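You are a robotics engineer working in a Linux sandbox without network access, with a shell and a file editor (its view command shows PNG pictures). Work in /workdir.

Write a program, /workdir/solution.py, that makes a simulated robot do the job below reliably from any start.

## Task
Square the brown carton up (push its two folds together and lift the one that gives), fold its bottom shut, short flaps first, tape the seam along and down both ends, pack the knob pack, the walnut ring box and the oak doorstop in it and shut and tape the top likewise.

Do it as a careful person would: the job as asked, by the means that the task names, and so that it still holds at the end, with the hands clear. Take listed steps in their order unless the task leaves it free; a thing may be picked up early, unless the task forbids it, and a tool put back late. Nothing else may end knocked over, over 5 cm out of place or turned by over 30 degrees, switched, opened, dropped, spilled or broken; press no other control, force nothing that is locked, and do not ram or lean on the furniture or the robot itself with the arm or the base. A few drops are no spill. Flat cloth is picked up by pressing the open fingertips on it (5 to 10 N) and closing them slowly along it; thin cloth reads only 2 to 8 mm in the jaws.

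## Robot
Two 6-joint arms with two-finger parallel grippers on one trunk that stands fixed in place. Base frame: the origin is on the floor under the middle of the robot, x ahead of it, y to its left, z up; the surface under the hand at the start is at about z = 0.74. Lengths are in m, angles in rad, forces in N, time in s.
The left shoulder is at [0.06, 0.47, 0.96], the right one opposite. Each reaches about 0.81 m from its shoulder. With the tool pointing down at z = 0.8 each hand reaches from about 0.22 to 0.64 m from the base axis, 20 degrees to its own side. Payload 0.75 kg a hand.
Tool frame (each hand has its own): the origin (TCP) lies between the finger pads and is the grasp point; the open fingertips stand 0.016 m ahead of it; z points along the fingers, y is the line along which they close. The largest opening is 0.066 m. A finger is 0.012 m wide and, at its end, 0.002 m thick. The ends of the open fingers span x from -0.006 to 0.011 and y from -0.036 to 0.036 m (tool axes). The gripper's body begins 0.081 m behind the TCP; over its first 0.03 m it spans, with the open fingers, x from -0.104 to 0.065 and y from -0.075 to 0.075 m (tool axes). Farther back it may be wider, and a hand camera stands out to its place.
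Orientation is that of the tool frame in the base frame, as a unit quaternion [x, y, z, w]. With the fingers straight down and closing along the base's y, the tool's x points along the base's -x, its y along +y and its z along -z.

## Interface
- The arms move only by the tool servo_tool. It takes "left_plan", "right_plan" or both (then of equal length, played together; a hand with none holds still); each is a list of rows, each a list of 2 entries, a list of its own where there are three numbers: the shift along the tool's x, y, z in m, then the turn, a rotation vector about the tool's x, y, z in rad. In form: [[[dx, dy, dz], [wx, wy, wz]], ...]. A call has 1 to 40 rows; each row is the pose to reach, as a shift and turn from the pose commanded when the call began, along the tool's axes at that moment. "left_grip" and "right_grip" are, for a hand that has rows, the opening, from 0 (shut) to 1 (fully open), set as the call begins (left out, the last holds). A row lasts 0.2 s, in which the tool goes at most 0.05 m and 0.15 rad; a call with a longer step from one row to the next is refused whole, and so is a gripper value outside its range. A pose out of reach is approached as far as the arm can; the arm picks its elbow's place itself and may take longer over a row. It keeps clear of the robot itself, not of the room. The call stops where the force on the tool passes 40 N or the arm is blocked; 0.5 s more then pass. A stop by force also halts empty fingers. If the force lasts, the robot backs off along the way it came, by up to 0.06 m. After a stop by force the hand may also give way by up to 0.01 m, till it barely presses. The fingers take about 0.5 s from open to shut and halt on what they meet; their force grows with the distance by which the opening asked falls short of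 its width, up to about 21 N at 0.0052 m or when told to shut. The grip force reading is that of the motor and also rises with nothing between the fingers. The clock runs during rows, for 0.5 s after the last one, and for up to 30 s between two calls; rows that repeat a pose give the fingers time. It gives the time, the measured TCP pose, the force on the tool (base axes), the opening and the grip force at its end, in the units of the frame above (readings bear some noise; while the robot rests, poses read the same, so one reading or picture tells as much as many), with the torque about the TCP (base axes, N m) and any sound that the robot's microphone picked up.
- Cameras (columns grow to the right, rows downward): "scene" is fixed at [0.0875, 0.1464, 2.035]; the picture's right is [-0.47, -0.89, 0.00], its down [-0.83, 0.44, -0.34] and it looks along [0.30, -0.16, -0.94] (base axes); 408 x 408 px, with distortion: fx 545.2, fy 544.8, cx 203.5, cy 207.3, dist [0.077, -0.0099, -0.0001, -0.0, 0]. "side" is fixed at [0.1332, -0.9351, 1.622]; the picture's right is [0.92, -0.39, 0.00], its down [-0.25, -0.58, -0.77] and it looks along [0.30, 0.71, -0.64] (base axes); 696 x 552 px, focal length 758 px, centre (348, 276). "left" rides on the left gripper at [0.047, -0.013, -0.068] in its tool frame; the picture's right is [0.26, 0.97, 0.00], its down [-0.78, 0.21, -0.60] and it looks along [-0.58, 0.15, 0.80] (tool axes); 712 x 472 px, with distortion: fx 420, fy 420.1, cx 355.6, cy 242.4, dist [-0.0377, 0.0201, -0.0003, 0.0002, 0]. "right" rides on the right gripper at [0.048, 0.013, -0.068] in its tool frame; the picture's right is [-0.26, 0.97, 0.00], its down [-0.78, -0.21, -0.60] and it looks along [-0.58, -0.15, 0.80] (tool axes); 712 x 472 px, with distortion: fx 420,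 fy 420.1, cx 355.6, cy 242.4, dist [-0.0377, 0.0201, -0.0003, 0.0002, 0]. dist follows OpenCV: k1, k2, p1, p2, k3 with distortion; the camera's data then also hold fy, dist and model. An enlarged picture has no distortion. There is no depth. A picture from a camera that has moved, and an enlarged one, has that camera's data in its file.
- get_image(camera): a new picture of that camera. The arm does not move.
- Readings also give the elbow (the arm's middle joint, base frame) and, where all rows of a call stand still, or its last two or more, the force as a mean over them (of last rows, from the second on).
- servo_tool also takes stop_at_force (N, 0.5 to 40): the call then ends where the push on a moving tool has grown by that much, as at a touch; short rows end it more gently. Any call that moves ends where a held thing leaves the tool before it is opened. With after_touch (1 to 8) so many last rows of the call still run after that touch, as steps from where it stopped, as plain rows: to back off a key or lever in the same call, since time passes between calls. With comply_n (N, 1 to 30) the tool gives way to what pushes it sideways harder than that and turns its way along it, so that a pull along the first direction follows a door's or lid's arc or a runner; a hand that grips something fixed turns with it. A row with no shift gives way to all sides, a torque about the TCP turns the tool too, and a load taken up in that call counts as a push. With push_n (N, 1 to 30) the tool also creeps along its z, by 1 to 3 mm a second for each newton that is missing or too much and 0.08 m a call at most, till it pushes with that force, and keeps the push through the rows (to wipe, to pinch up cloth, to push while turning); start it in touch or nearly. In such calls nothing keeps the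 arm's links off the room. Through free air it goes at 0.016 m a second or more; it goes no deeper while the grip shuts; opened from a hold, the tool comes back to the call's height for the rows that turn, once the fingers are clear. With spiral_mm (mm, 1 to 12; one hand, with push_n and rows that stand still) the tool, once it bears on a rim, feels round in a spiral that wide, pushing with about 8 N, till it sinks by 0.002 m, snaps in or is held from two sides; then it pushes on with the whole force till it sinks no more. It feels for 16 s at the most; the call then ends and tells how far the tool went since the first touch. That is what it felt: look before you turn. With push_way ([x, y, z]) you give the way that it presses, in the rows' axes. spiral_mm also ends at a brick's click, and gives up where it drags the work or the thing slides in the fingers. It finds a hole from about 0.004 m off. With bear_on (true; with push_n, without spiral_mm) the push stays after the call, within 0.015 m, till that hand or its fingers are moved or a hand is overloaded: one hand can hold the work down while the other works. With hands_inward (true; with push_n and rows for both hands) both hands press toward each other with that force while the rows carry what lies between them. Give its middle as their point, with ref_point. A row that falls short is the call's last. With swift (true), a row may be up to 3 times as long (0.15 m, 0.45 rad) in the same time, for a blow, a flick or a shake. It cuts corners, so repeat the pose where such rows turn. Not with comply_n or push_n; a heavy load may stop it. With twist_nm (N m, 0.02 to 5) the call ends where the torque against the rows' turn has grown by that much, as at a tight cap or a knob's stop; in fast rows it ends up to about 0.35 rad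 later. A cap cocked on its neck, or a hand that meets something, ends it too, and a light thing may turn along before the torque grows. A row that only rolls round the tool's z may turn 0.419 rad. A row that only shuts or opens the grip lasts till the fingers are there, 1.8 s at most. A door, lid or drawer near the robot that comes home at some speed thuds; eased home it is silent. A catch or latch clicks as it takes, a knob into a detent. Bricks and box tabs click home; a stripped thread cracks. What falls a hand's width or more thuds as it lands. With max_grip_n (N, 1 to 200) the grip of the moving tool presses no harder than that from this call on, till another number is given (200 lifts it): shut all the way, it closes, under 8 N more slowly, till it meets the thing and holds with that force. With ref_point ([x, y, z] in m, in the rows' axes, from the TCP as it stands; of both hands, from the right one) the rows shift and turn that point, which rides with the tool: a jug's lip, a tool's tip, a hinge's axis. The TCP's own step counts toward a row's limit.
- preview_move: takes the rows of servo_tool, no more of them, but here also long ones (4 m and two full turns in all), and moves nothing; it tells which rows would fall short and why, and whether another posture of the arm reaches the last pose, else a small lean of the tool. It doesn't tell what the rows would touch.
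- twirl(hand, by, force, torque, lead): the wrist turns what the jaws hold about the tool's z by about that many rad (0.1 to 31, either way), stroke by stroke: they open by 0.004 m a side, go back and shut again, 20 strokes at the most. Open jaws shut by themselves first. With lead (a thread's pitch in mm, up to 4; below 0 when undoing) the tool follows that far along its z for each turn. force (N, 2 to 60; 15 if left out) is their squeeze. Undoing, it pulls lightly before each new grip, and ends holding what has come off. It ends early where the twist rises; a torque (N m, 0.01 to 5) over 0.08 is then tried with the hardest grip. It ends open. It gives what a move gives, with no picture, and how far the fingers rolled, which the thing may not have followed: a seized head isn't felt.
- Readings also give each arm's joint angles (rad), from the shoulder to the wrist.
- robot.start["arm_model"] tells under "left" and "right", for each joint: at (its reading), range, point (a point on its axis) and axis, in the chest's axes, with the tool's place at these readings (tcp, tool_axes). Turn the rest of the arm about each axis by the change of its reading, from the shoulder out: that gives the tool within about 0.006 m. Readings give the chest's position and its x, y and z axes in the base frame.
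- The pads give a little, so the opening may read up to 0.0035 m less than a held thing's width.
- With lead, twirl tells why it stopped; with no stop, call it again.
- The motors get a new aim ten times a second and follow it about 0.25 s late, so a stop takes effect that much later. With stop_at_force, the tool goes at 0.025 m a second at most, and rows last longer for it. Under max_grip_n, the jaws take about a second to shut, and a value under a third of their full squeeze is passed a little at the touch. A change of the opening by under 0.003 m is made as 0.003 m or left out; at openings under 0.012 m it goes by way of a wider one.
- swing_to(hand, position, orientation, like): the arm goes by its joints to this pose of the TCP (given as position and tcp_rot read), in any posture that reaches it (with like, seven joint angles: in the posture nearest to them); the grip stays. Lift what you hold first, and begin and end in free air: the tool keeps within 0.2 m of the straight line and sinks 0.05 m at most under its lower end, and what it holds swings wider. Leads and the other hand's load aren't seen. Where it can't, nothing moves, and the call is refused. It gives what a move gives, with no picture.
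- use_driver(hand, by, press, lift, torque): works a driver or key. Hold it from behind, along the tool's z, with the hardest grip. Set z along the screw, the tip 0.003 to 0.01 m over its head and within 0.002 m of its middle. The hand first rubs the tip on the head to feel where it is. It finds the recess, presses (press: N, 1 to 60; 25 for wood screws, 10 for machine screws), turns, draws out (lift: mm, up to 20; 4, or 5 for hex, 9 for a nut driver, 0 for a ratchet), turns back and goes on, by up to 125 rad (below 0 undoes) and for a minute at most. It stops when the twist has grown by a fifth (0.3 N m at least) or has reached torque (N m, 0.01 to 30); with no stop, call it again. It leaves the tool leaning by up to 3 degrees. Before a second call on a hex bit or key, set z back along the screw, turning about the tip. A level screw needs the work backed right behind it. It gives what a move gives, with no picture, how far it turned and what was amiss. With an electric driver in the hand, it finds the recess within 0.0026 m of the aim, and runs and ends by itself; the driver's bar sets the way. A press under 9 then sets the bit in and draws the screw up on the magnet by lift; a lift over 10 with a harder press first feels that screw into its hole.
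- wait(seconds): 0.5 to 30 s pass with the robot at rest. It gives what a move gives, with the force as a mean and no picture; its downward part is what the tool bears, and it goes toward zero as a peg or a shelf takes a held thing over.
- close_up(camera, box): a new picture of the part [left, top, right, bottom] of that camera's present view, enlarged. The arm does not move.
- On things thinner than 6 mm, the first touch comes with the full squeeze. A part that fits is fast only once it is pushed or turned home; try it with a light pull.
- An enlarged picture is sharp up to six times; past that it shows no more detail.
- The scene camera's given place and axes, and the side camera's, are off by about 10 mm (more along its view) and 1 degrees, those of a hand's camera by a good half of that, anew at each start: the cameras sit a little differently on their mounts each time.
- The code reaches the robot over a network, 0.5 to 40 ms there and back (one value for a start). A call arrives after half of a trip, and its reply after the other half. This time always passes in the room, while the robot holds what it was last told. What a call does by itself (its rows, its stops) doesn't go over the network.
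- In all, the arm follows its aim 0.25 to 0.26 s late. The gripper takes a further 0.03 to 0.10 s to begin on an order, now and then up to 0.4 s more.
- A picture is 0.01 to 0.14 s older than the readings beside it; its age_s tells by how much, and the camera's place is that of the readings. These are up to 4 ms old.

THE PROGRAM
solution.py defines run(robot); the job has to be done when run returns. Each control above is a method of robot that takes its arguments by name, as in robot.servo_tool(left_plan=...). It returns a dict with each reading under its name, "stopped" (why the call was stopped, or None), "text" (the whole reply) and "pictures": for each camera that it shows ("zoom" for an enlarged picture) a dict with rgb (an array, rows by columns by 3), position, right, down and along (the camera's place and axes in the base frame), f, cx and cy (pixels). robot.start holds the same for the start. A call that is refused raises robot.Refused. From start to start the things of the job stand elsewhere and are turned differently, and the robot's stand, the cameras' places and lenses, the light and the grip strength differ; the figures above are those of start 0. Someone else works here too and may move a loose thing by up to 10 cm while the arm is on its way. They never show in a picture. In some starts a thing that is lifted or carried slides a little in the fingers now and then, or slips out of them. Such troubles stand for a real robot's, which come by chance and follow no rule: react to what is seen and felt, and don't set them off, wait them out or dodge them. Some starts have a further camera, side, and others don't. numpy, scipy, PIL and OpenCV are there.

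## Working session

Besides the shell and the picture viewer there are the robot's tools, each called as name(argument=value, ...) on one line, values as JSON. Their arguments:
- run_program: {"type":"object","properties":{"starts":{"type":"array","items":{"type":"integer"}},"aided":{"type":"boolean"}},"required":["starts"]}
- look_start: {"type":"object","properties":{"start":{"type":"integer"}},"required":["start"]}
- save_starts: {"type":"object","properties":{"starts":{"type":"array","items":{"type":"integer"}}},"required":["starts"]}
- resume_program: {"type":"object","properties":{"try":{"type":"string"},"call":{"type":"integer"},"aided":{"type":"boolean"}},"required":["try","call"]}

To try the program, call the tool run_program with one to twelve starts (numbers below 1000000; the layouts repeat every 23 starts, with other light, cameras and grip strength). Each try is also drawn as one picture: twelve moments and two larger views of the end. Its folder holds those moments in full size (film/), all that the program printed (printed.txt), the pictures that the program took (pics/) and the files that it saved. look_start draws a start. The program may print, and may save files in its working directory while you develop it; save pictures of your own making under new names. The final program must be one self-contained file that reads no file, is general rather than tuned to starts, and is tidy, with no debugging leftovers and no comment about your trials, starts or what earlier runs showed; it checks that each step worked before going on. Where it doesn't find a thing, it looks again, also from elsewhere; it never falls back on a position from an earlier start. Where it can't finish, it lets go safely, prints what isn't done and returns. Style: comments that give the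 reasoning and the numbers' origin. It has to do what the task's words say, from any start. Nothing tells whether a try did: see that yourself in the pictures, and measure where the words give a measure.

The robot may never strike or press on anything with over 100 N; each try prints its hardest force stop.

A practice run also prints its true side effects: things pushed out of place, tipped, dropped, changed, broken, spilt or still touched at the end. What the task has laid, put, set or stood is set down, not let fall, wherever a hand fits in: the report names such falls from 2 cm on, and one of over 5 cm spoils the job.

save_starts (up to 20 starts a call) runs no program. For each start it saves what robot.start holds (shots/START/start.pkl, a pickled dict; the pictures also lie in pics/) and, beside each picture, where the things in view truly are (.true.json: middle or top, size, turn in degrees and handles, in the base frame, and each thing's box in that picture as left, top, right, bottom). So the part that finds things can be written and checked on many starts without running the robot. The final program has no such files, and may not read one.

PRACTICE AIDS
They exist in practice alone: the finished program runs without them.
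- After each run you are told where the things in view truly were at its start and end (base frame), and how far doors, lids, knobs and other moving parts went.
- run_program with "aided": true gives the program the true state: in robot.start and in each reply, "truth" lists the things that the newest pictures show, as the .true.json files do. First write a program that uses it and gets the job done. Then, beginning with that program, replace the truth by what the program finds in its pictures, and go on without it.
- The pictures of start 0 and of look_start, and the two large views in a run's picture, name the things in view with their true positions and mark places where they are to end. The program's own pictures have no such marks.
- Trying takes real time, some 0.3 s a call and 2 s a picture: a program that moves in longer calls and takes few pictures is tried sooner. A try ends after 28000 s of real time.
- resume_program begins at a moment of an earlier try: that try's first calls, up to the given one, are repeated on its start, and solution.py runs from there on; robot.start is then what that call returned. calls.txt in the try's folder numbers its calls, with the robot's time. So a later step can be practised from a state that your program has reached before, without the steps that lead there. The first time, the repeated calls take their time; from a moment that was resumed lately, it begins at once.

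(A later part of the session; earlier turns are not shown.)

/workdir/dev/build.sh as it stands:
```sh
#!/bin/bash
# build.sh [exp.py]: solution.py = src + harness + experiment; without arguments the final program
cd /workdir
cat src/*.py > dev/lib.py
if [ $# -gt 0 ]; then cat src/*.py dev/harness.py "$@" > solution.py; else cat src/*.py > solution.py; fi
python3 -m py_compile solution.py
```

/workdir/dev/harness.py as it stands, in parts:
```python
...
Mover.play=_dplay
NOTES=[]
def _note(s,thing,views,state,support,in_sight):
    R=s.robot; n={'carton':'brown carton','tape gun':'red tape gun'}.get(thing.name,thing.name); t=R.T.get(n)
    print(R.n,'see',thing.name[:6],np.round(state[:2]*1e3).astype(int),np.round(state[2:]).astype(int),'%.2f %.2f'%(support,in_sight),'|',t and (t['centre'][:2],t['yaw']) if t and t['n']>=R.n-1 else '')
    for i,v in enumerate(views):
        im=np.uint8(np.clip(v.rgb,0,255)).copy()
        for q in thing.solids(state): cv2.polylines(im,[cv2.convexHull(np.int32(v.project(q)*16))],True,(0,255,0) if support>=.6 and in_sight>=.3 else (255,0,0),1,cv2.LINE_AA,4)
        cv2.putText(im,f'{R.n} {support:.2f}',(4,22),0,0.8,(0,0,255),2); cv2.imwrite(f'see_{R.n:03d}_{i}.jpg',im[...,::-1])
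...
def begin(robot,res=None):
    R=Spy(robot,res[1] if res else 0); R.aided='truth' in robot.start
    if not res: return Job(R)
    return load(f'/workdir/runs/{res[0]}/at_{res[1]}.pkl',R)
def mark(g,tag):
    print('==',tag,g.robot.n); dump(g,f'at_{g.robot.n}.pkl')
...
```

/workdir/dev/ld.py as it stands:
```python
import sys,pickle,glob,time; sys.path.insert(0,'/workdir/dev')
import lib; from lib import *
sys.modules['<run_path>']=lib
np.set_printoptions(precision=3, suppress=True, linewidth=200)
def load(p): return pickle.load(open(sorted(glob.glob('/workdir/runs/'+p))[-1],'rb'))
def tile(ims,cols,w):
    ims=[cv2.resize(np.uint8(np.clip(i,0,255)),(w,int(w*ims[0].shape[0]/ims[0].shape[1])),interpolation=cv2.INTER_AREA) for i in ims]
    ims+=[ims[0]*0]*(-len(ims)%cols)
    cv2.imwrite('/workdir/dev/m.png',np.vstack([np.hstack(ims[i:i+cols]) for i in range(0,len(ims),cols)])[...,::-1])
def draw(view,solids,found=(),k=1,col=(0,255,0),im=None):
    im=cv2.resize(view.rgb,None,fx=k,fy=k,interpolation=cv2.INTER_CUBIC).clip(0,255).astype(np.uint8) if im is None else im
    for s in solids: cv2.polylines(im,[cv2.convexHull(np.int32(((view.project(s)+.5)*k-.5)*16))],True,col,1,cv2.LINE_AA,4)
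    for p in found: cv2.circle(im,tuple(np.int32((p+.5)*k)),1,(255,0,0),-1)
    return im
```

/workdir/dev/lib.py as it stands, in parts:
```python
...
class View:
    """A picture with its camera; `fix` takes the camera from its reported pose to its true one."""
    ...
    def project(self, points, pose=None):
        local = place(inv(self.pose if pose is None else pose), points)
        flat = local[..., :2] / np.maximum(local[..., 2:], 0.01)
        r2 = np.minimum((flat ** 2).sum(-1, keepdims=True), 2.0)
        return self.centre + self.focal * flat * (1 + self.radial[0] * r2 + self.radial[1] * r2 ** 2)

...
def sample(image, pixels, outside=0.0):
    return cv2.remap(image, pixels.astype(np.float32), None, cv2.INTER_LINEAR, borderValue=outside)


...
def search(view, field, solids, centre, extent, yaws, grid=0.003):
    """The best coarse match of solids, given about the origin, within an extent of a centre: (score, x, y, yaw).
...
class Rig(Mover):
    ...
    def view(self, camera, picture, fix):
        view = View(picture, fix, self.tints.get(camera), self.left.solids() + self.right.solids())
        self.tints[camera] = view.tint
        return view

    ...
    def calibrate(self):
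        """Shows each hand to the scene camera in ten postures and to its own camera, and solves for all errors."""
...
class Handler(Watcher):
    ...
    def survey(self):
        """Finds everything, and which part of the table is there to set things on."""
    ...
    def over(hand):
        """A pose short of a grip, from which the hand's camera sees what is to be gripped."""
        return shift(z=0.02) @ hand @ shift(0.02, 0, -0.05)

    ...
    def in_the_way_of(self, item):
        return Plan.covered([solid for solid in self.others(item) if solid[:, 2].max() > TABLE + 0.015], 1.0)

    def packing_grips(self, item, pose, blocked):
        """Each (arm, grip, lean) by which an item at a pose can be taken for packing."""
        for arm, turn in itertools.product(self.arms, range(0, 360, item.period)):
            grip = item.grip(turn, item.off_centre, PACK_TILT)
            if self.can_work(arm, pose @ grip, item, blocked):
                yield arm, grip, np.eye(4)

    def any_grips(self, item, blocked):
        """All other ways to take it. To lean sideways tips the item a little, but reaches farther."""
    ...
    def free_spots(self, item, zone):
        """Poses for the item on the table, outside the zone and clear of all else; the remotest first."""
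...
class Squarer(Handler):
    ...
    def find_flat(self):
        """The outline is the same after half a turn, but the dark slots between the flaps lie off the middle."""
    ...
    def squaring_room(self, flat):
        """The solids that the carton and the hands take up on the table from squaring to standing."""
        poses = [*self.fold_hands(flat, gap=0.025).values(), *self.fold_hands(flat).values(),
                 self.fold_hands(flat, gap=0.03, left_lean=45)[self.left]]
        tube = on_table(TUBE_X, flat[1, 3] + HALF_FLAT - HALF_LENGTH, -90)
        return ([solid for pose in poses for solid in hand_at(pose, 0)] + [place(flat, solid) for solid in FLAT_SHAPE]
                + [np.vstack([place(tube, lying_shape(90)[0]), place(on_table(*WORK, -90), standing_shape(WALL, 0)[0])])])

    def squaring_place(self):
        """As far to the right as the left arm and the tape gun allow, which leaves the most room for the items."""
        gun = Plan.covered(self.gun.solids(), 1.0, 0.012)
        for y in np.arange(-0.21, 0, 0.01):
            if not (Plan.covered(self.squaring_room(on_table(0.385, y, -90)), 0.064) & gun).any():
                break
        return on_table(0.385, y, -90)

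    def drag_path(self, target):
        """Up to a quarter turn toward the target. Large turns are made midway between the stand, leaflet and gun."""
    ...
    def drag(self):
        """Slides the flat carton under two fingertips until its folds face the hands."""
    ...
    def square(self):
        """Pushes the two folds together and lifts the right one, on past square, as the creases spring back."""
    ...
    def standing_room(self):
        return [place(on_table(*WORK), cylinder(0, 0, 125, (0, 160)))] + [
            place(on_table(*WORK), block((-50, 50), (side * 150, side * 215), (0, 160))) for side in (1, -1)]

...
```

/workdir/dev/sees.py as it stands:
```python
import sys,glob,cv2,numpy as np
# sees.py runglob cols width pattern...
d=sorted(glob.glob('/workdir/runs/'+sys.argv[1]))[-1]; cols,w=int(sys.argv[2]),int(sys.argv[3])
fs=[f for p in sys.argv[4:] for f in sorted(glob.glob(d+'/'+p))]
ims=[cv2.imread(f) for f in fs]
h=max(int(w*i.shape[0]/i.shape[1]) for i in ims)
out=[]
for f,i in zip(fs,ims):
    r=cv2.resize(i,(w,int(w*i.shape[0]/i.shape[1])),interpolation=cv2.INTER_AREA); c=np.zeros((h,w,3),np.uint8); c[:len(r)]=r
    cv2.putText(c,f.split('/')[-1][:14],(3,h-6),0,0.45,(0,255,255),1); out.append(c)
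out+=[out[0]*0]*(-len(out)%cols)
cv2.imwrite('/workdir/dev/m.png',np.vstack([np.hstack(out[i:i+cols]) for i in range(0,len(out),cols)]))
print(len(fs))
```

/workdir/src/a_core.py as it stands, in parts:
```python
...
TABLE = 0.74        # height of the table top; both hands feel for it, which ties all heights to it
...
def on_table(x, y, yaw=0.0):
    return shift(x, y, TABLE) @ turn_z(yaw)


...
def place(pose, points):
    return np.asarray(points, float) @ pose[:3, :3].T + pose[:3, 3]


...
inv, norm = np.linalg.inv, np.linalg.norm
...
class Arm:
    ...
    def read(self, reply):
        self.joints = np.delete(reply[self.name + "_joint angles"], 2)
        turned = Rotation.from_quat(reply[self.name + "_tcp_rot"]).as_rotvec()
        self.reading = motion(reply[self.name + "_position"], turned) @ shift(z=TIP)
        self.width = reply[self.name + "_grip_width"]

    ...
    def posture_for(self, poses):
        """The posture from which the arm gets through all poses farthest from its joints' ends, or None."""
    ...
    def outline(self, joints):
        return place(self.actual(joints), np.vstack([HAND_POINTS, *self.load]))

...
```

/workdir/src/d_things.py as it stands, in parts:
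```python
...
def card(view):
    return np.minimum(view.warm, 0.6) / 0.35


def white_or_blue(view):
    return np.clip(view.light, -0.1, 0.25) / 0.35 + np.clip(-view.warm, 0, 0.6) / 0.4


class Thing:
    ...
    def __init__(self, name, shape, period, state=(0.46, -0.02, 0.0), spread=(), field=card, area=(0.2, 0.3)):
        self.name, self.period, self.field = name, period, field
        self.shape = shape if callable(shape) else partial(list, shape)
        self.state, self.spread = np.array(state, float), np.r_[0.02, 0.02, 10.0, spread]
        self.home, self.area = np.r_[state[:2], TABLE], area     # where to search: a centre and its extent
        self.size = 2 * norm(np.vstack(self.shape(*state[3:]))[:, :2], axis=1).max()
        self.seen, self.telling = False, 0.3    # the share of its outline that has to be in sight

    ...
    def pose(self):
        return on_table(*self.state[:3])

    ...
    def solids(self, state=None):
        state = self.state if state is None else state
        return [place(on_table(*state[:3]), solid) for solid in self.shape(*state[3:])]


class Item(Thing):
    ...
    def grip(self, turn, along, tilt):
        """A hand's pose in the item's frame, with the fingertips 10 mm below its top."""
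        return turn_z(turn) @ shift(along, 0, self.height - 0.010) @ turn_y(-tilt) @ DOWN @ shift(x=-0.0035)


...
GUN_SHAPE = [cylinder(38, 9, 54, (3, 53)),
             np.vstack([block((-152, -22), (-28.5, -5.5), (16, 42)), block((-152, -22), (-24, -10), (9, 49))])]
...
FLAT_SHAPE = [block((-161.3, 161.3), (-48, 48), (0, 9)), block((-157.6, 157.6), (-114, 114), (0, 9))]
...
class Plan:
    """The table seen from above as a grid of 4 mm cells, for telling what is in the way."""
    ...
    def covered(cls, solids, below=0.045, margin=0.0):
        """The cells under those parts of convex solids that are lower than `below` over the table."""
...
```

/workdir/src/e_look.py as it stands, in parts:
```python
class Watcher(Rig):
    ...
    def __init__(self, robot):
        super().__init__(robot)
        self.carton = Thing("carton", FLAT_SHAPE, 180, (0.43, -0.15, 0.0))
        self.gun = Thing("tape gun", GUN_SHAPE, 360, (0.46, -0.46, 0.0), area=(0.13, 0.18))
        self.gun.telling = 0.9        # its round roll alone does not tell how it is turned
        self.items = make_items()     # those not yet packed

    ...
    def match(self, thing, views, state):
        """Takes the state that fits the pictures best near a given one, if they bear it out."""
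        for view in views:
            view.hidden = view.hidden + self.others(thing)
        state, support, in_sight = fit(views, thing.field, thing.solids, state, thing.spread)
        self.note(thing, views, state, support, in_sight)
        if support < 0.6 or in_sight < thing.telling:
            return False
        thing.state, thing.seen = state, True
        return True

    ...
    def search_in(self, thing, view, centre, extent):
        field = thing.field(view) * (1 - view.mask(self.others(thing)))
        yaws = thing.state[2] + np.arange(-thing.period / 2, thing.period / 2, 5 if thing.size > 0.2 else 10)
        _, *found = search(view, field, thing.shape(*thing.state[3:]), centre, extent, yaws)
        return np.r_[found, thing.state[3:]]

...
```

View /workdir/dev/m.png

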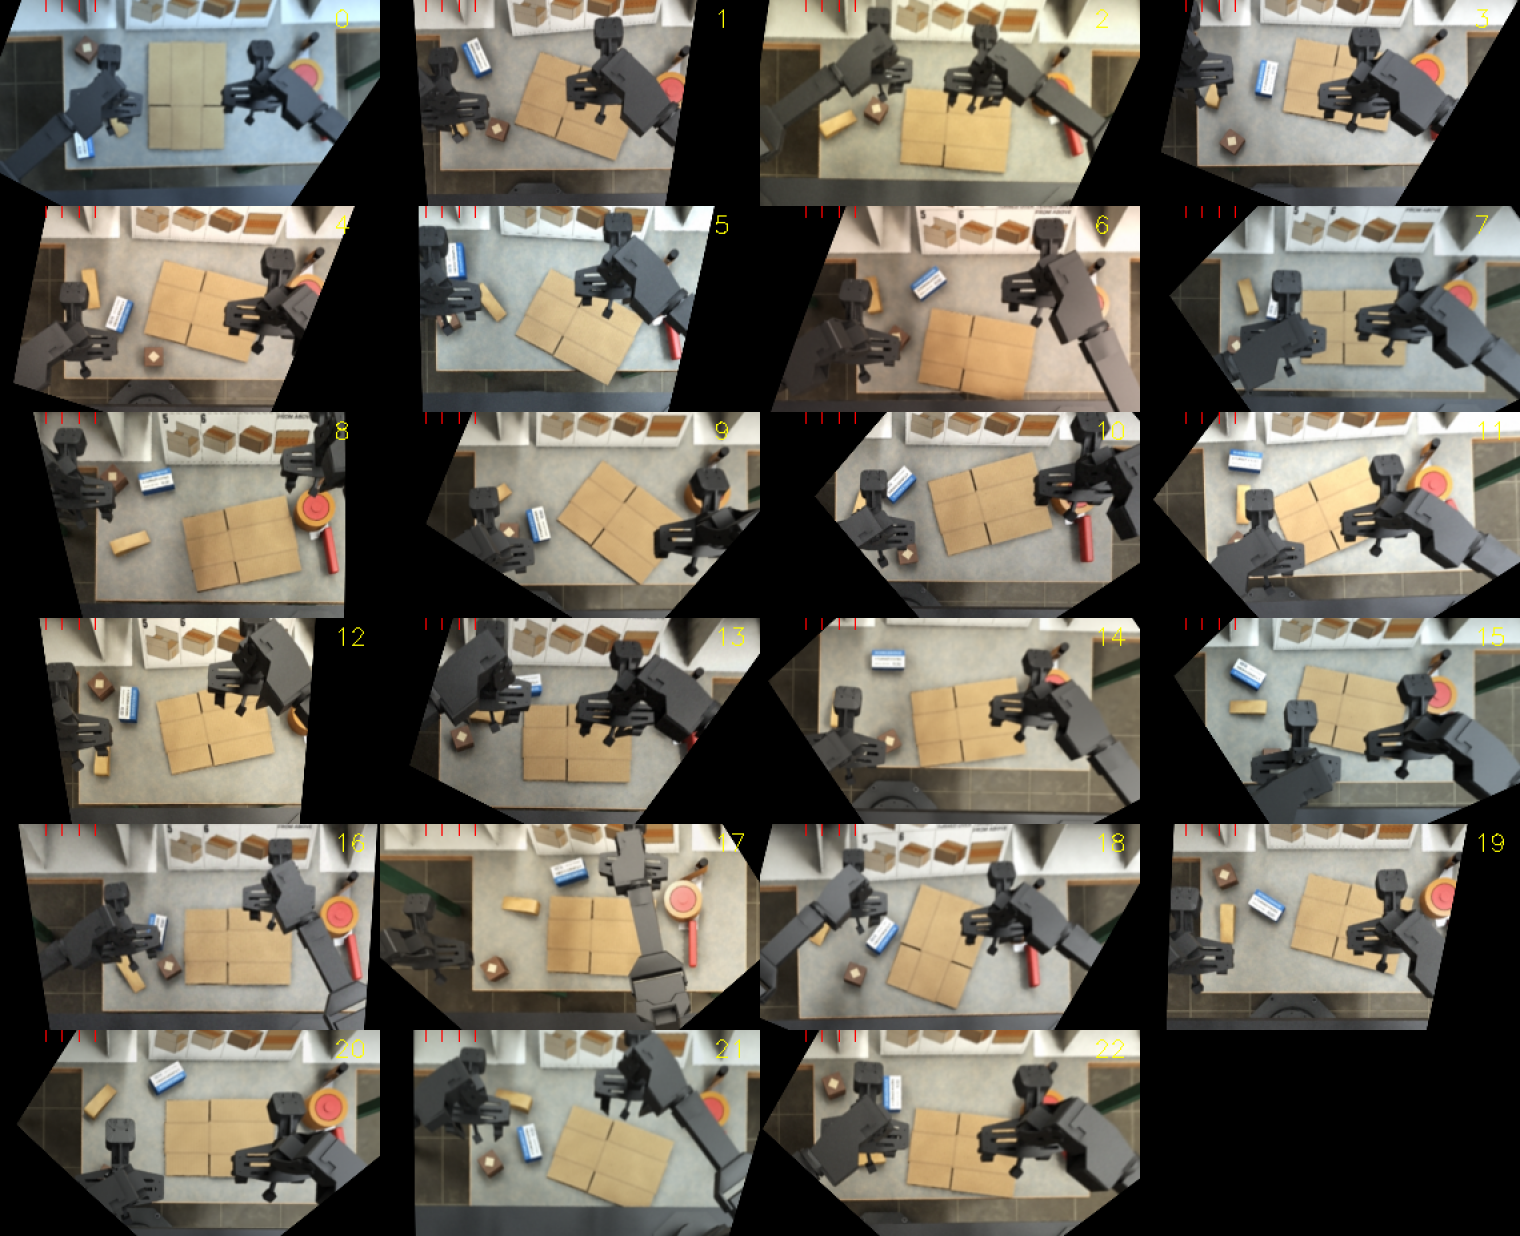

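```bash
cd /workdir && cat > dev/x3.py <<'E'
@guarded
def run(robot):
    g=begin(robot); g.calibrate(); g.survey(); g.find_flat(); mark(g,'surveyed')
E
python3 - <<'E'
p='/workdir/dev/harness.py'; s=open(p).read()
s=s.replace("print(R.n,'see',","if not(QUIET and support>=.8 and in_sight>=thing.telling): print(R.n,'see',").replace("NOTES=[]","QUIET=False")
s=s.replace("if support>=.6 and in_sight>=.3","if support>=.6 and in_sight>=thing.telling")
open(p,'w').write(s)
E
dev/build.sh dev/x3.py
```

```text
(no output)
```

run_program(starts=[13,8,16,6], aided=true)

```text
start 13: the program ran to its end; ended at 154 s after 62 calls; force stops 0; side effects: none; picture: runs/071_start13/film.png
truly, at the start (base frame, m): brown carton middle [0.39, -0.09, 0.742], turned -90.0 degrees; knob pack middle [0.55, 0.005, 0.756], turned 97.0 degrees; brown carton inside top [0.348, -0.09, 0.808], turned -90.0 degrees; walnut ring box middle [0.393, 0.183, 0.759], turned 20.0 degrees; oak doorstop middle [0.466, 0.117, 0.757], turned 88.0 degrees; brown carton front bottom flap middle [0.309, -0.09, 0.742], turned to 0.0 degrees (shut 90.0, open 0.0); brown carton left bottom flap middle [0.313, -0.06, 0.748], turned to 0.0 degrees (shut 90.0, open 0.0); brown carton back bottom flap middle [0.309, -0.22, 0.75], turned to 0.0 degrees (shut 90.0, open 0.0); brown carton left wall middle [0.39, -0.06, 0.748], turned to 2.0 degrees (shut 90.0, open 0.0); brown carton back wall middle [0.39, -0.22, 0.75], turned to 178.0 degrees (shut 90.0, open 0.0); brown carton left top flap middle [0.467, -0.06, 0.748], turned to 0.0 degrees (shut 90.0, open 0.0); brown carton front top flap middle [0.471, -0.09, 0.742], turned to 0.0 degrees (shut 90.0, open 0.0); brown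 carton back top flap middle [0.471, -0.22, 0.75], turned to 0.0 degrees (shut 90.0, open 0.0); red tape gun middle [0.434, -0.461, 0.769], turned 10.0 degrees; carton leaflet middle [0.719, -0.155, 0.873], turned -90.0 degrees
truly, at the end (base frame, m): brown carton middle [0.39, -0.09, 0.742], turned -90.0 degrees; knob pack middle [0.55, 0.005, 0.756], turned 97.0 degrees; brown carton inside top [0.348, -0.09, 0.808], turned -90.0 degrees; walnut ring box middle [0.393, 0.183, 0.759], turned 20.0 degrees; oak doorstop middle [0.466, 0.117, 0.757], turned 88.0 degrees
truly, parts that move: brown carton front bottom flap turns from 90 (shut) to 0 (open) degrees: 0 at the start, 0 to 0 on the way, 0 at the end; brown carton left bottom flap turns from 90 (shut) to 0 (open) degrees: 0 at the start, 0 to 0 on the way, 0 at the end; brown carton back bottom flap turns from 90 (shut) to 0 (open) degrees: 0 at the start, 0 to 0 on the way, 0 at the end; brown carton left wall turns from 90 (shut) to 0 (open) degrees: 2 at the start, 2 to 2 on the way, 2 at the end; brown carton back wall turns from 90 (shut) to 0 (open) degrees: 178 at the start, 178 to 178 on the way, 178 at the end; brown carton left top flap turns from 90 (shut) to 0 (open) degrees: 0 at the start, 0 to 0 on the way, 0 at the end; brown carton front top flap turns from 90 (shut) to 0 (open) degrees: 0 at the start, 0 to 0 on the way, 0 at the end; brown carton back top flap turns from 90 (shut) to 0 (open) degrees: 0 at the start, 0 to 0 on the way, 0 at the end
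50 see carton [ 388 -153] [-90] 0.83 1.00 | ([0.39, -0.09], -90.0)
52 see tape g [ 439 -417] [-57] 0.60 0.91 | 
54 see knob p [548   6] [-83] 0.96 1.00 | ([0.55, 0.005], 97.0)
56 see oak do [465 119] [88] 0.97 1.00 | ([0.466, 0.117], 88.0)
58 see walnut [391 185] [20] 0.98 1.00 | ([0.393, 0.183], 20.0)
60 see carton [ 388 -153] [-90] 0.79 0.95 | ([0.39, -0.09], -90.0)
== surveyed 61

start 8: the program ran to its end; ended at 157 s after 64 calls; force stops 0; side effects: none; picture: runs/071_start8/film.png
truly, at the start (base frame, m): brown carton middle [0.353, -0.218, 0.742], turned -78.0 degrees; knob pack middle [0.548, -0.03, 0.756], turned -77.0 degrees; brown carton inside top [0.312, -0.227, 0.808], turned -78.0 degrees; walnut ring box middle [0.552, 0.093, 0.759], turned -135.0 degrees; oak doorstop middle [0.367, 0.046, 0.757], turned 115.0 degrees; red tape gun middle [0.426, -0.504, 0.769], turned 10.0 degrees; brown carton back wall middle [0.381, -0.345, 0.75], turned to 178.0 degrees (shut 90.0, open 0.0); brown carton back top flap middle [0.461, -0.328, 0.75], turned to 0.0 degrees (shut 90.0, open 0.0); brown carton back bottom flap middle [0.302, -0.363, 0.75], turned to 0.0 degrees (shut 90.0, open 0.0); brown carton front top flap middle [0.433, -0.201, 0.742], turned to 0.0 degrees (shut 90.0, open 0.0); brown carton left wall middle [0.347, -0.189, 0.748], turned to 2.0 degrees (shut 90.0, open 0.0); brown carton front bottom flap middle [0.274, -0.236, 0.742], turned to 0.0 degrees (shut 90.0, open 0.0); brown carton left top flap middle [0.423, -0.172, 0.748], turned to 0.0 degrees (shut 90.0, open 0.0); brown carton left bottom flap middle [0.271, -0.206, 0.748], turned to 0.0 degrees (shut 90.0, open 0.0); carton leaflet middle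 [0.704, -0.263, 0.873], turned -89.0 degrees; drawer leaflet middle [0.711, 0.2, 0.873], turned 90.0 degrees
truly, at the end (base frame, m): brown carton middle [0.353, -0.218, 0.742], turned -78.0 degrees; knob pack middle [0.548, -0.03, 0.756], turned -77.0 degrees; brown carton inside top [0.312, -0.227, 0.808], turned -78.0 degrees; walnut ring box middle [0.552, 0.093, 0.759], turned -135.0 degrees; oak doorstop middle [0.367, 0.046, 0.757], turned 115.0 degrees
truly, parts that move: brown carton back wall turns from 90 (shut) to 0 (open) degrees: 178 at the start, 178 to 178 on the way, 178 at the end; brown carton back top flap turns from 90 (shut) to 0 (open) degrees: 0 at the start, 0 to 0 on the way, 0 at the end; brown carton back bottom flap turns from 90 (shut) to 0 (open) degrees: 0 at the start, 0 to 0 on the way, 0 at the end; brown carton front top flap turns from 90 (shut) to 0 (open) degrees: 0 at the start, 0 to 0 on the way, 0 at the end; brown carton left wall turns from 90 (shut) to 0 (open) degrees: 2 at the start, 2 to 2 on the way, 2 at the end; brown carton front bottom flap turns from 90 (shut) to 0 (open) degrees: 0 at the start, 0 to 0 on the way, 0 at the end; brown carton left top flap turns from 90 (shut) to 0 (open) degrees: 0 at the start, 0 to 0 on the way, 0 at the end; brown carton left bottom flap turns from 90 (shut) to 0 (open) degrees: 0 at the start, 0 to 0 on the way, 0 at the end
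52 see carton [ 367 -280] [-77] 0.83 1.00 | ([0.353, -0.218], -78.0)
54 see tape g [ 425 -503] [10] 0.88 1.00 | 
56 see knob p [547 -29] [-77] 0.99 1.00 | ([0.548, -0.03], -77.0)
58 see oak do [366  48] [115] 0.99 1.00 | ([0.367, 0.046], 115.0)
60 see walnut [551  95] [-45] 0.87 1.00 | ([0.552, 0.093], -135.0)
62 see carton [ 367 -280] [-77] 0.84 1.00 | ([0.353, -0.218], -78.0)
== surveyed 63

start 16: the program ran to its end; ended at 187 s after 65 calls; force stops 0; side effects: none; picture: runs/071_start16/film.png
truly, at the start (base frame, m): brown carton middle [0.39, -0.19, 0.742], turned -90.0 degrees; knob pack middle [0.43, -0.012, 0.756], turned -11.0 degrees; brown carton inside top [0.348, -0.19, 0.808], turned -90.0 degrees; walnut ring box middle [0.325, -0.052, 0.759], turned 31.0 degrees; oak doorstop middle [0.307, 0.065, 0.757], turned 31.0 degrees; brown carton back wall middle [0.39, -0.32, 0.75], turned to 178.0 degrees (shut 90.0, open 0.0); brown carton right wall middle [0.39, -0.35, 0.744], turned to 2.0 degrees (shut 90.0, open 0.0); brown carton back bottom flap middle [0.309, -0.32, 0.75], turned to 0.0 degrees (shut 90.0, open 0.0); brown carton right bottom flap middle [0.313, -0.35, 0.744], turned to -0.0 degrees (shut 90.0, open 0.0); brown carton back top flap middle [0.471, -0.32, 0.75], turned to 0.0 degrees (shut 90.0, open 0.0); brown carton right top flap middle [0.467, -0.35, 0.744], turned to -0.0 degrees (shut 90.0, open 0.0); brown carton front bottom flap middle [0.309, -0.19, 0.742], turned to 0.0 degrees (shut 90.0, open 0.0); brown carton left wall middle [0.39, -0.16, 0.748], turned to 2.0 degrees (shut 90.0, open 0.0); brown carton left bottom flap middle [0.313, -0.16, 0.748], turned to 0.0 degrees (shut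 90.0, open 0.0); brown carton front top flap middle [0.471, -0.19, 0.742], turned to 0.0 degrees (shut 90.0, open 0.0); brown carton left top flap middle [0.467, -0.16, 0.748], turned to 0.0 degrees (shut 90.0, open 0.0)
truly, at the end (base frame, m): brown carton middle [0.39, -0.19, 0.742], turned -90.0 degrees; knob pack middle [0.43, -0.012, 0.756], turned -11.0 degrees; brown carton inside top [0.348, -0.19, 0.808], turned -90.0 degrees; walnut ring box middle [0.325, -0.052, 0.759], turned 31.0 degrees; oak doorstop middle [0.307, 0.065, 0.757], turned 31.0 degrees; red tape gun middle [0.434, -0.561, 0.769], turned 10.0 degrees; brown carton right bottom flap middle [0.313, -0.35, 0.744], turned to -0.0 degrees (shut 90.0, open 0.0); brown carton back bottom flap middle [0.309, -0.32, 0.75], turned to 0.0 degrees (shut 90.0, open 0.0); brown carton right wall middle [0.39, -0.35, 0.744], turned to 2.0 degrees (shut 90.0, open 0.0); brown carton back wall middle [0.39, -0.32, 0.75], turned to 178.0 degrees (shut 90.0, open 0.0)
truly, parts that move: brown carton back wall turns from 90 (shut) to 0 (open) degrees: 178 at the start, 178 to 178 on the way, 178 at the end; brown carton right wall turns from 90 (shut) to 0 (open) degrees: 2 at the start, 2 to 2 on the way, 2 at the end; brown carton back bottom flap turns from 90 (shut) to 0 (open) degrees: 0 at the start, 0 to 0 on the way, 0 at the end; brown carton right bottom flap turns from 90 (shut) to 0 (open) degrees: -0 at the start, -0 to -0 on the way, -0 at the end; brown carton back top flap turns from 90 (shut) to 0 (open) degrees: 0 at the start, 0 to 0 on the way, 0 at the end; brown carton right top flap turns from 90 (shut) to 0 (open) degrees: -0 at the start, -0 to -0 on the way, -0 at the end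; brown carton front bottom flap turns from 90 (shut) to 0 (open) degrees: 0 at the start, 0 to 0 on the way, 0 at the end; brown carton left wall turns from 90 (shut) to 0 (open) degrees: 2 at the start, 2 to 2 on the way, 2 at the end
51 see carton [ 387 -263] [-91] 0.84 1.00 | ([0.39, -0.19], -90.0)
53 see tape g [ 497 -568] [146] 0.50 0.69 | 
58 see tape g [ 652 -441] [14] 0.05 1.00 | ([0.434, -0.561], 10.0)
61 see tape g [ 660 -450] [13] 0.09 0.98 | ([0.434, -0.561], 10.0)
64 see tape g [ 646 -226] [-11] 0.08 0.93 | ([0.434, -0.561], 10.0)
Traceback (most recent call last):
  File "solution.py", line 1218, in run
    try: f(robot)
         ~^^^^^^^
  File "solution.py", line 1224, in run
    g=begin(robot); g.calibrate(); g.survey(); g.find_flat(); mark(g,'surveyed')
                                   ~~~~~~~~^^
  File "solution.py", line 891, in survey
    self.find(thing)
    ~~~~~~~~~^^^^^^^
  File "solution.py", line 865, in find
    raise Failed(f"the {thing.name} is not to be seen")
<run_path>.Failed: the tape gun is not to be seen

start 6: the program ran to its end; ended at 144 s after 60 calls; force stops 0; side effects: none; picture: runs/071_start6/film.png
truly, at the start (base frame, m): brown carton middle [0.321, -0.143, 0.742], turned -101.0 degrees; knob pack middle [0.517, -0.065, 0.756], turned -52.0 degrees; brown carton inside top [0.28, -0.135, 0.808], turned -101.0 degrees; walnut ring box middle [0.358, 0.026, 0.759], turned 142.0 degrees; oak doorstop middle [0.488, 0.101, 0.757], turned -169.0 degrees; brown carton back top flap middle [0.376, -0.286, 0.75], turned to 0.0 degrees (shut 90.0, open 0.0); brown carton back wall middle [0.297, -0.271, 0.75], turned to 178.0 degrees (shut 90.0, open 0.0); brown carton left bottom flap middle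 [0.251, -0.099, 0.748], turned to 0.0 degrees (shut 90.0, open 0.0); brown carton left wall middle [0.327, -0.114, 0.748], turned to 2.0 degrees (shut 90.0, open 0.0); brown carton front bottom flap middle [0.241, -0.128, 0.742], turned to 0.0 degrees (shut 90.0, open 0.0); brown carton front top flap middle [0.401, -0.159, 0.742], turned to 0.0 degrees (shut 90.0, open 0.0); brown carton back bottom flap middle [0.217, -0.255, 0.75], turned to 0.0 degrees (shut 90.0, open 0.0); brown carton left top flap middle [0.403, -0.128, 0.748], turned to 0.0 degrees (shut 90.0, open 0.0); red tape gun middle [0.415, -0.544, 0.769], turned 15.0 degrees; carton leaflet middle [0.706, -0.254, 0.873], turned -90.0 degrees
truly, at the end (base frame, m): brown carton middle [0.321, -0.143, 0.742], turned -101.0 degrees; knob pack middle [0.517, -0.065, 0.756], turned -52.0 degrees; brown carton inside top [0.28, -0.135, 0.808], turned -101.0 degrees; walnut ring box middle [0.358, 0.026, 0.759], turned 142.0 degrees; oak doorstop middle [0.488, 0.101, 0.757], turned -169.0 degrees; red tape gun middle [0.415, -0.544, 0.769], turned 15.0 degrees
truly, parts that move: brown carton back top flap turns from 90 (shut) to 0 (open) degrees: 0 at the start, 0 to 0 on the way, 0 at the end; brown carton back wall turns from 90 (shut) to 0 (open) degrees: 178 at the start, 178 to 178 on the way, 178 at the end; brown carton left bottom flap turns from 90 (shut) to 0 (open) degrees: 0 at the start, 0 to 0 on the way, 0 at the end; brown carton left wall turns from 90 (shut) to 0 (open) degrees: 2 at the start, 2 to 2 on the way, 2 at the end; brown carton front bottom flap turns from 90 (shut) to 0 (open) degrees: 0 at the start, 0 to 0 on the way, 0 at the end; brown carton front top flap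 turns from 90 (shut) to 0 (open) degrees: 0 at the start, 0 to 0 on the way, 0 at the end; brown carton back bottom flap turns from 90 (shut) to 0 (open) degrees: 0 at the start, 0 to 0 on the way, 0 at the end; brown carton left top flap turns from 90 (shut) to 0 (open) degrees: 0 at the start, 0 to 0 on the way, 0 at the end
48 see carton [ 311 -207] [79] 0.81 1.00 | ([0.321, -0.143], -101.0)
50 see tape g [ 415 -544] [15] 0.90 1.00 | ([0.415, -0.544], 15.0)
52 see knob p [519 -65] [-52] 0.99 1.00 | ([0.517, -0.065], -52.0)
54 see oak do [491 101] [-169] 0.97 1.00 | ([0.488, 0.101], -169.0)
56 see walnut [359  26] [-38] 1.00 1.00 | ([0.358, 0.026], 142.0)
58 see carton [ 311 -207] [79] 0.80 1.00 | ([0.321, -0.143], -101.0)
== surveyed 59
```

```bash
cd /workdir && python3 dev/sees.py '071_start16' 3 480 'see_05[38]*' 'see_06*' '../071_start8/see_054*' '../071_start6/see_050*'
```

```text
6
```

View /workdir/dev/m.png

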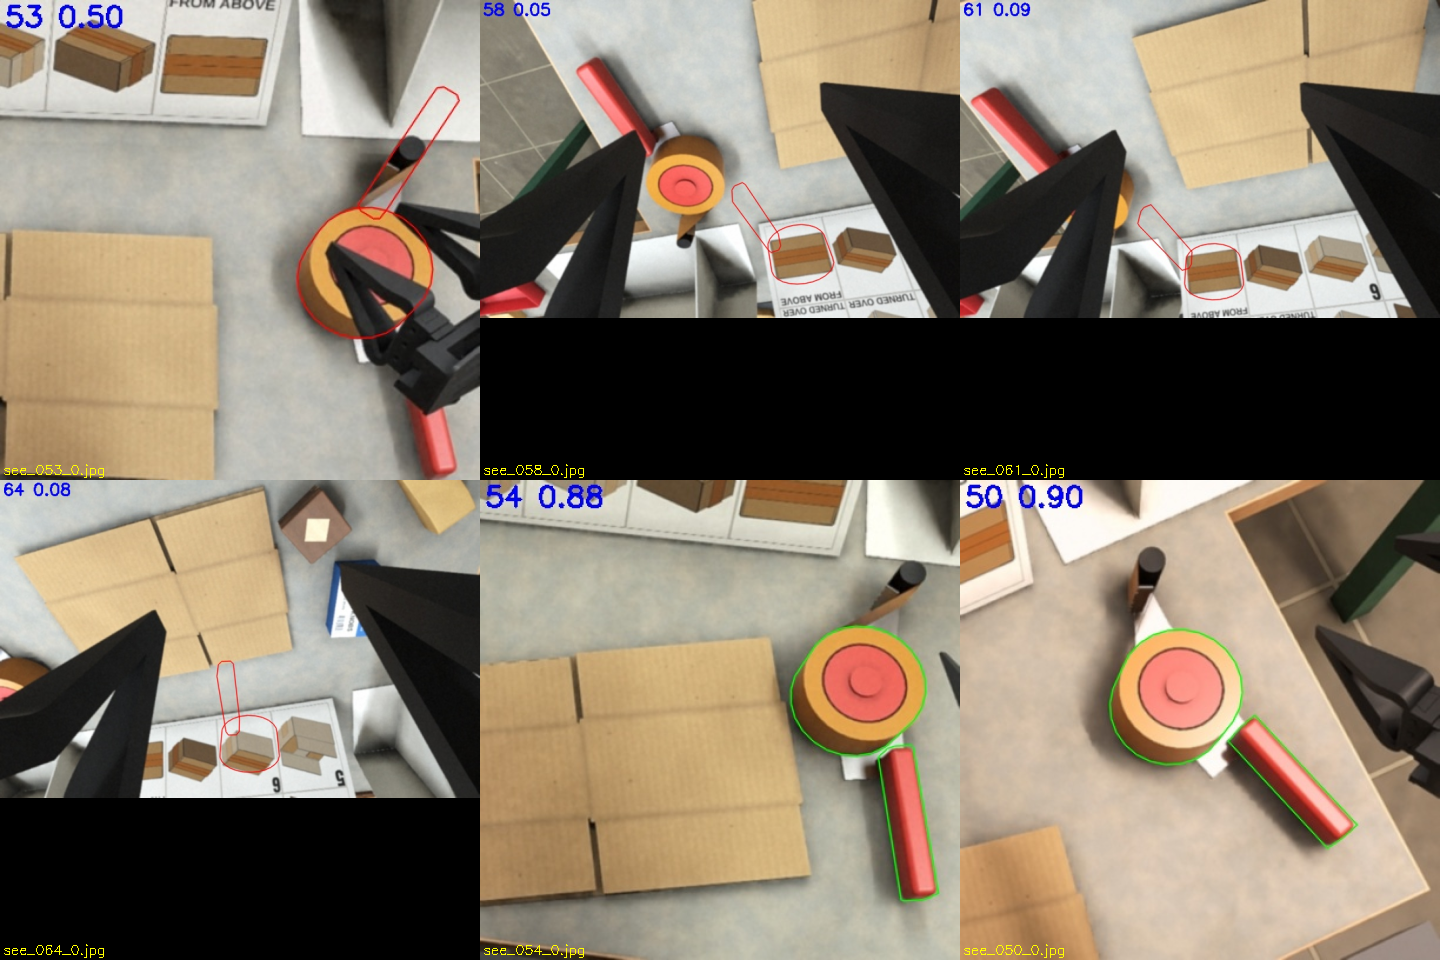

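```bash
cd /workdir && cat >> dev/ld.py <<'E'
import json
def picture(path):
    path=sorted(glob.glob('/workdir/runs/'+path))[-1]
    d=json.load(open(path[:-4]+'.json')); d['rgb']=cv2.imread(path)[...,::-1]; return d
E
ls runs/071_start16/pics | tail -8; python3 - <<'E'
import sys; sys.path.insert(0,'/workdir/dev')
from ld import *
import os
fs=sorted(glob.glob('/workdir/runs/071_start16/pics/*right.png')); print([os.path.basename(f) for f in fs])
v0=View(picture('071_start16/pics/'+os.path.basename(fs[1])),np.eye(4)); print(v0.tint)
v=View(picture('071_start16/pics/'+os.path.basename(fs[2])),np.eye(4)); print(v.tint)
for tint in (v0.tint,v.tint):
    v=View(picture('071_start16/pics/'+os.path.basename(fs[2])),np.eye(4),tint)
    print(search(v,card(v),GUN_SHAPE,np.array([.46,-.45,TABLE]),(.2,.2),range(-180,180,5)))
tile([v0.rgb,np.dstack([card(v)*200]*3),np.dstack([v.red*250]*3)],3,500)
E
```

```text
077_right.json
077_right.png
081_right.json
081_right.png
085_right.json
085_right.png
087_zoom.json
087_zoom.png
['000_right.png', '039_right.png', '077_right.png', '081_right.png', '085_right.png']
[ 0.016 -0.014]
[ 0.009 -0.015]
(0.5444583892822266, np.float64(0.514), np.float64(-0.54), 150)
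(0.5365903973579407, np.float64(0.514), np.float64(-0.54), 150)
```

View /workdir/dev/m.png

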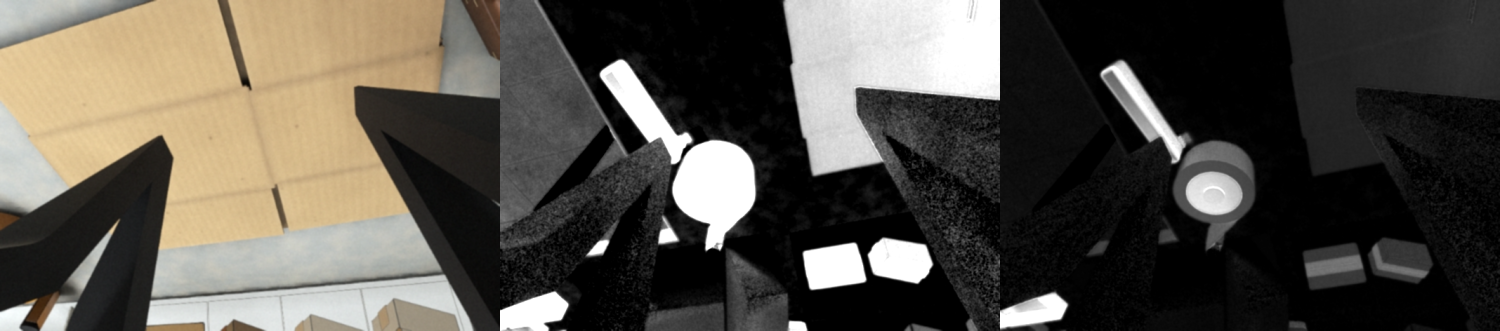

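```bash
cd /workdir && python3 - <<'E'
import sys; sys.path.insert(0,'/workdir/dev')
from ld import *
v=View(picture('071_start16/pics/077_right.png'),np.eye(4))
for yaws in ([0],[10],[20],[150]): print(search(v,card(v),GUN_SHAPE,np.array([.46,-.45,TABLE]),(.2,.2),yaws))
im=draw(v,[place(on_table(.434,-.561,10),s) for s in GUN_SHAPE])
xs,ys=np.meshgrid(np.arange(.2,.7,.001),np.arange(-.7,-.37,.001))
fl=sample(v.rgb,v.project(np.dstack([xs,ys,xs*0+.768])))
tile([im,fl],2,600)
E
```

```text
(0.46568015217781067, np.float64(0.433), np.float64(-0.537), 0)
(0.5177688598632812, np.float64(0.436), np.float64(-0.537), 10)
(0.3861047923564911, np.float64(0.436), np.float64(-0.522), 20)
(0.5365903973579407, np.float64(0.514), np.float64(-0.54), 150)
```

View /workdir/dev/m.png

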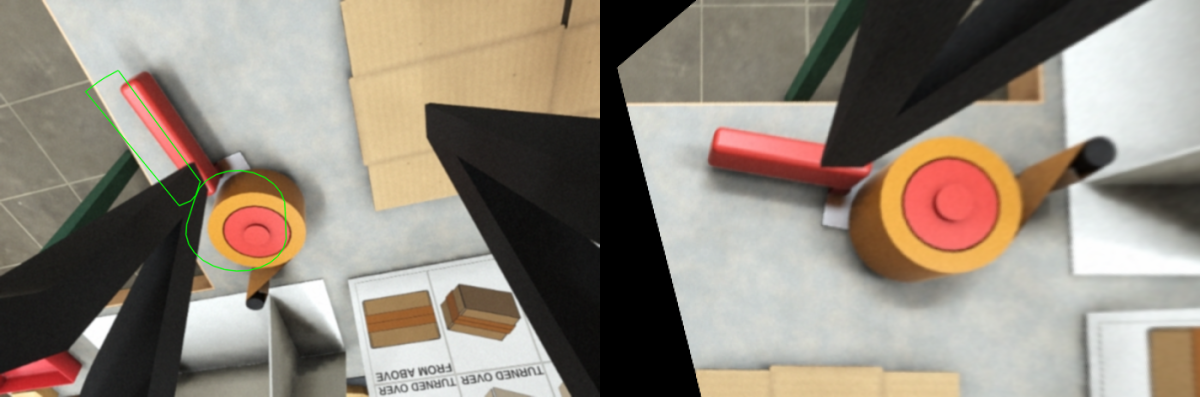

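```bash
cd /workdir && python3 - <<'E'
import sys; sys.path.insert(0,'/workdir/dev')
from ld import *
v=View(picture('071_start16/pics/077_right.png'),np.eye(4))
print(v.pose[:3,3])
for c in ([.46,-.45],[.436,-.537]): print(search(v,card(v),GUN_SHAPE,np.array([*c,TABLE]),(.2,.2),[10]))
im=draw(v,[place(on_table(.436,-.537,10),s) for s in GUN_SHAPE])
f=np.dstack([np.clip(card(v),0,1)*255]*3).astype(np.uint8)
f=draw(v,[place(on_table(.436,-.537,10),s) for s in GUN_SHAPE],im=f)
tile([im,f],2,600)
E
```

```text
[ 0.233 -0.433  1.084]
(0.5177688598632812, np.float64(0.436), np.float64(-0.537), 10)
(0.713690996170044, np.float64(0.436), np.float64(-0.537), 10)
```

View /workdir/dev/m.png

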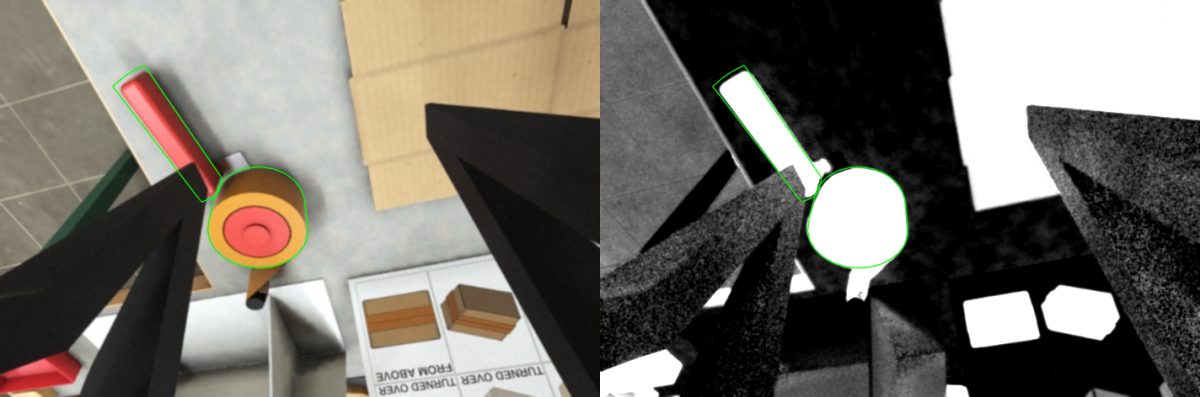

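```bash
cd /workdir && python3 - <<'E'
p='/workdir/src/e_look.py'; s=open(p).read()
s=s.replace("if support < 0.6 or in_sight < thing.telling:","if support < thing.proof or in_sight < 0.3:")
s=s.replace('''        self.gun.telling = 0.9        # its round roll alone does not tell how it is turned
''','''        self.gun.proof = 0.72         # its round roll alone is 0.6 of its outline, and does not tell how it is turned
''')
s=s.replace('''(0.46, -0.46, 0.0), area=(0.13, 0.18))''','''(0.46, -0.46, 0.0), field=reddish, area=(0.13, 0.18))''')
s=s.replace('''        _, *found = search(view, field, thing.shape(*thing.state[3:]), centre, extent, yaws)
''','''        # A thing looks the same only over a part of the picture, so a wide area is searched in tiles.
        counts = np.int32(np.divide(extent, 0.2 * norm(view.pose[:3, 3] - centre))) + 1
        tiles = itertools.product(*(np.linspace(-e, e, 2 * n + 1)[1::2] for e, n in zip(extent, counts)), [0])
        _, *found = max(search(view, field, thing.shape(*thing.state[3:]), centre + tile, extent / counts, yaws)
                        for tile in tiles)
''')
open(p,'w').write(s)
p='/workdir/src/d_things.py'; s=open(p).read()
s=s.replace('''self.seen, self.telling = False, 0.3    # the share of its outline that has to be in sight''','''self.seen, self.proof = False, 0.6      # the share of its outline that a picture has to bear out''')
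s=s.replace('''def white_or_blue''','''def reddish(view):
    return np.clip(view.red - 0.08, 0, 0.45) / 0.3


def white_or_blue''')
open(p,'w').write(s)
p='/workdir/dev/harness.py'; s=open(p).read()
s=s.replace("support>=.8 and in_sight>=thing.telling","support>=.8 and in_sight>=.3").replace("support>=.6 and in_sight>=thing.telling","support>=thing.proof and in_sight>=.3")
open(p,'w').write(s)
E
dev/build.sh dev/x3.py
cat > dev/plan.py <<'E'
import sys; sys.path.insert(0,'/workdir/dev')
from ld import *
def show(g,zones,extra=()):
    im=np.zeros(Plan.SHAPE+(3,),np.uint8); im[g.table]=90
    for z,c in zip(zones[::-1],[(0,0,110),(0,110,0),(110,0,0)][-len(zones):]): im[z]=im[z]//2+c
    for t in (g.carton,g.gun,*g.items):
        m=Plan.covered(t.solids(),1.0); im[m]=(230,200,120) if t is g.carton else (255,255,255)
    for e in extra: im[Plan.covered(e,1.0)]=(255,255,0)
    return np.ascontiguousarray(im.transpose(1,0,2)[::-1,::-1][25:150,35:])
E
python3 - <<'E'
import sys; sys.path.insert(0,'/workdir/dev')
from plan import *
ims=[]
for n in (13,8,6):
    g=load(f'071_start{n}/at_*.pkl')
    if n==13: g.gun.state=np.array([.434,-.461,10])
    t=g.squaring_place(); path=g.drag_path(t); print(n,t[:2,3])
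    need=[place(pose, solid) for pose in path for solid in FLAT_SHAPE] + g.squaring_room(t)
    ims.append(show(g,[Plan.covered(need,margin=.016),Plan.covered(g.standing_room(),margin=.016)]))
tile(ims,2,700)
E
```

```text
13 [ 0.385 -0.1  ]
8 [ 0.385 -0.13 ]
6 [ 0.385 -0.16 ]
```

View /workdir/dev/m.png

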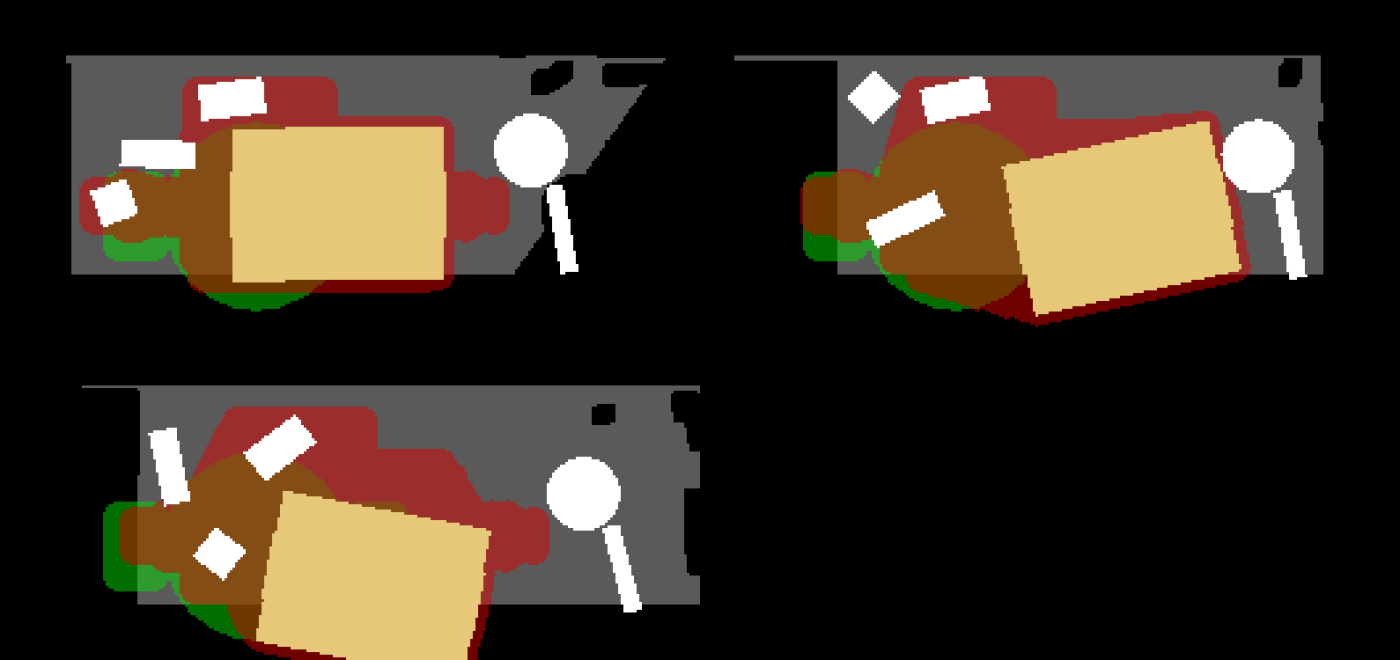

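```bash
cd /workdir && python3 - <<'E'
import sys; sys.path.insert(0,'/workdir/dev')
from plan import *
g=load(f'071_start13/at_*.pkl'); g.gun.state=np.array([.434,-.461,10])
g.items[2].state=np.array([.585,.216,0])
t=g.squaring_place(); path=g.drag_path(t)
need=[place(pose, solid) for pose in path for solid in FLAT_SHAPE] + g.squaring_room(t)
item=g.items[1]; b=g.in_the_way_of(item)
t0=time.time(); print(len(list(g.packing_grips(item,item.pose,b))),len(list(g.any_grips(item,b))),time.time()-t0)
print(len(g.free_spots(item,Plan.covered(need,margin=.016))))
hand=item.pose@item.grip(0,.03,0); print(hand); arm=g.left
p=arm.posture_for([hand,g.over(hand)]); print(p, arm.outline(p).min(0))
E
```

```text
1 23 0.0709543228149414
745
[[-0.037 -0.999  0.     0.466]
 [-0.999  0.037  0.     0.152]
 [-0.     0.    -1.     0.764]
 [ 0.     0.     0.     1.   ]]
[0.667 0.791 1.302 0.004 1.032 2.214] [0.385 0.086 0.763]
```

```bash
cd /workdir && cat > dev/x2.py <<'E'
@guarded
def run(robot):
    global QUIET; QUIET=True
    g=begin(robot); g.calibrate(); g.survey(); mark(g,'surveyed'); g.drag(); mark(g,'dragged'); g.square(); mark(g,'squared')
E
dev/build.sh dev/x2.py
```

```text
(no output)
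```

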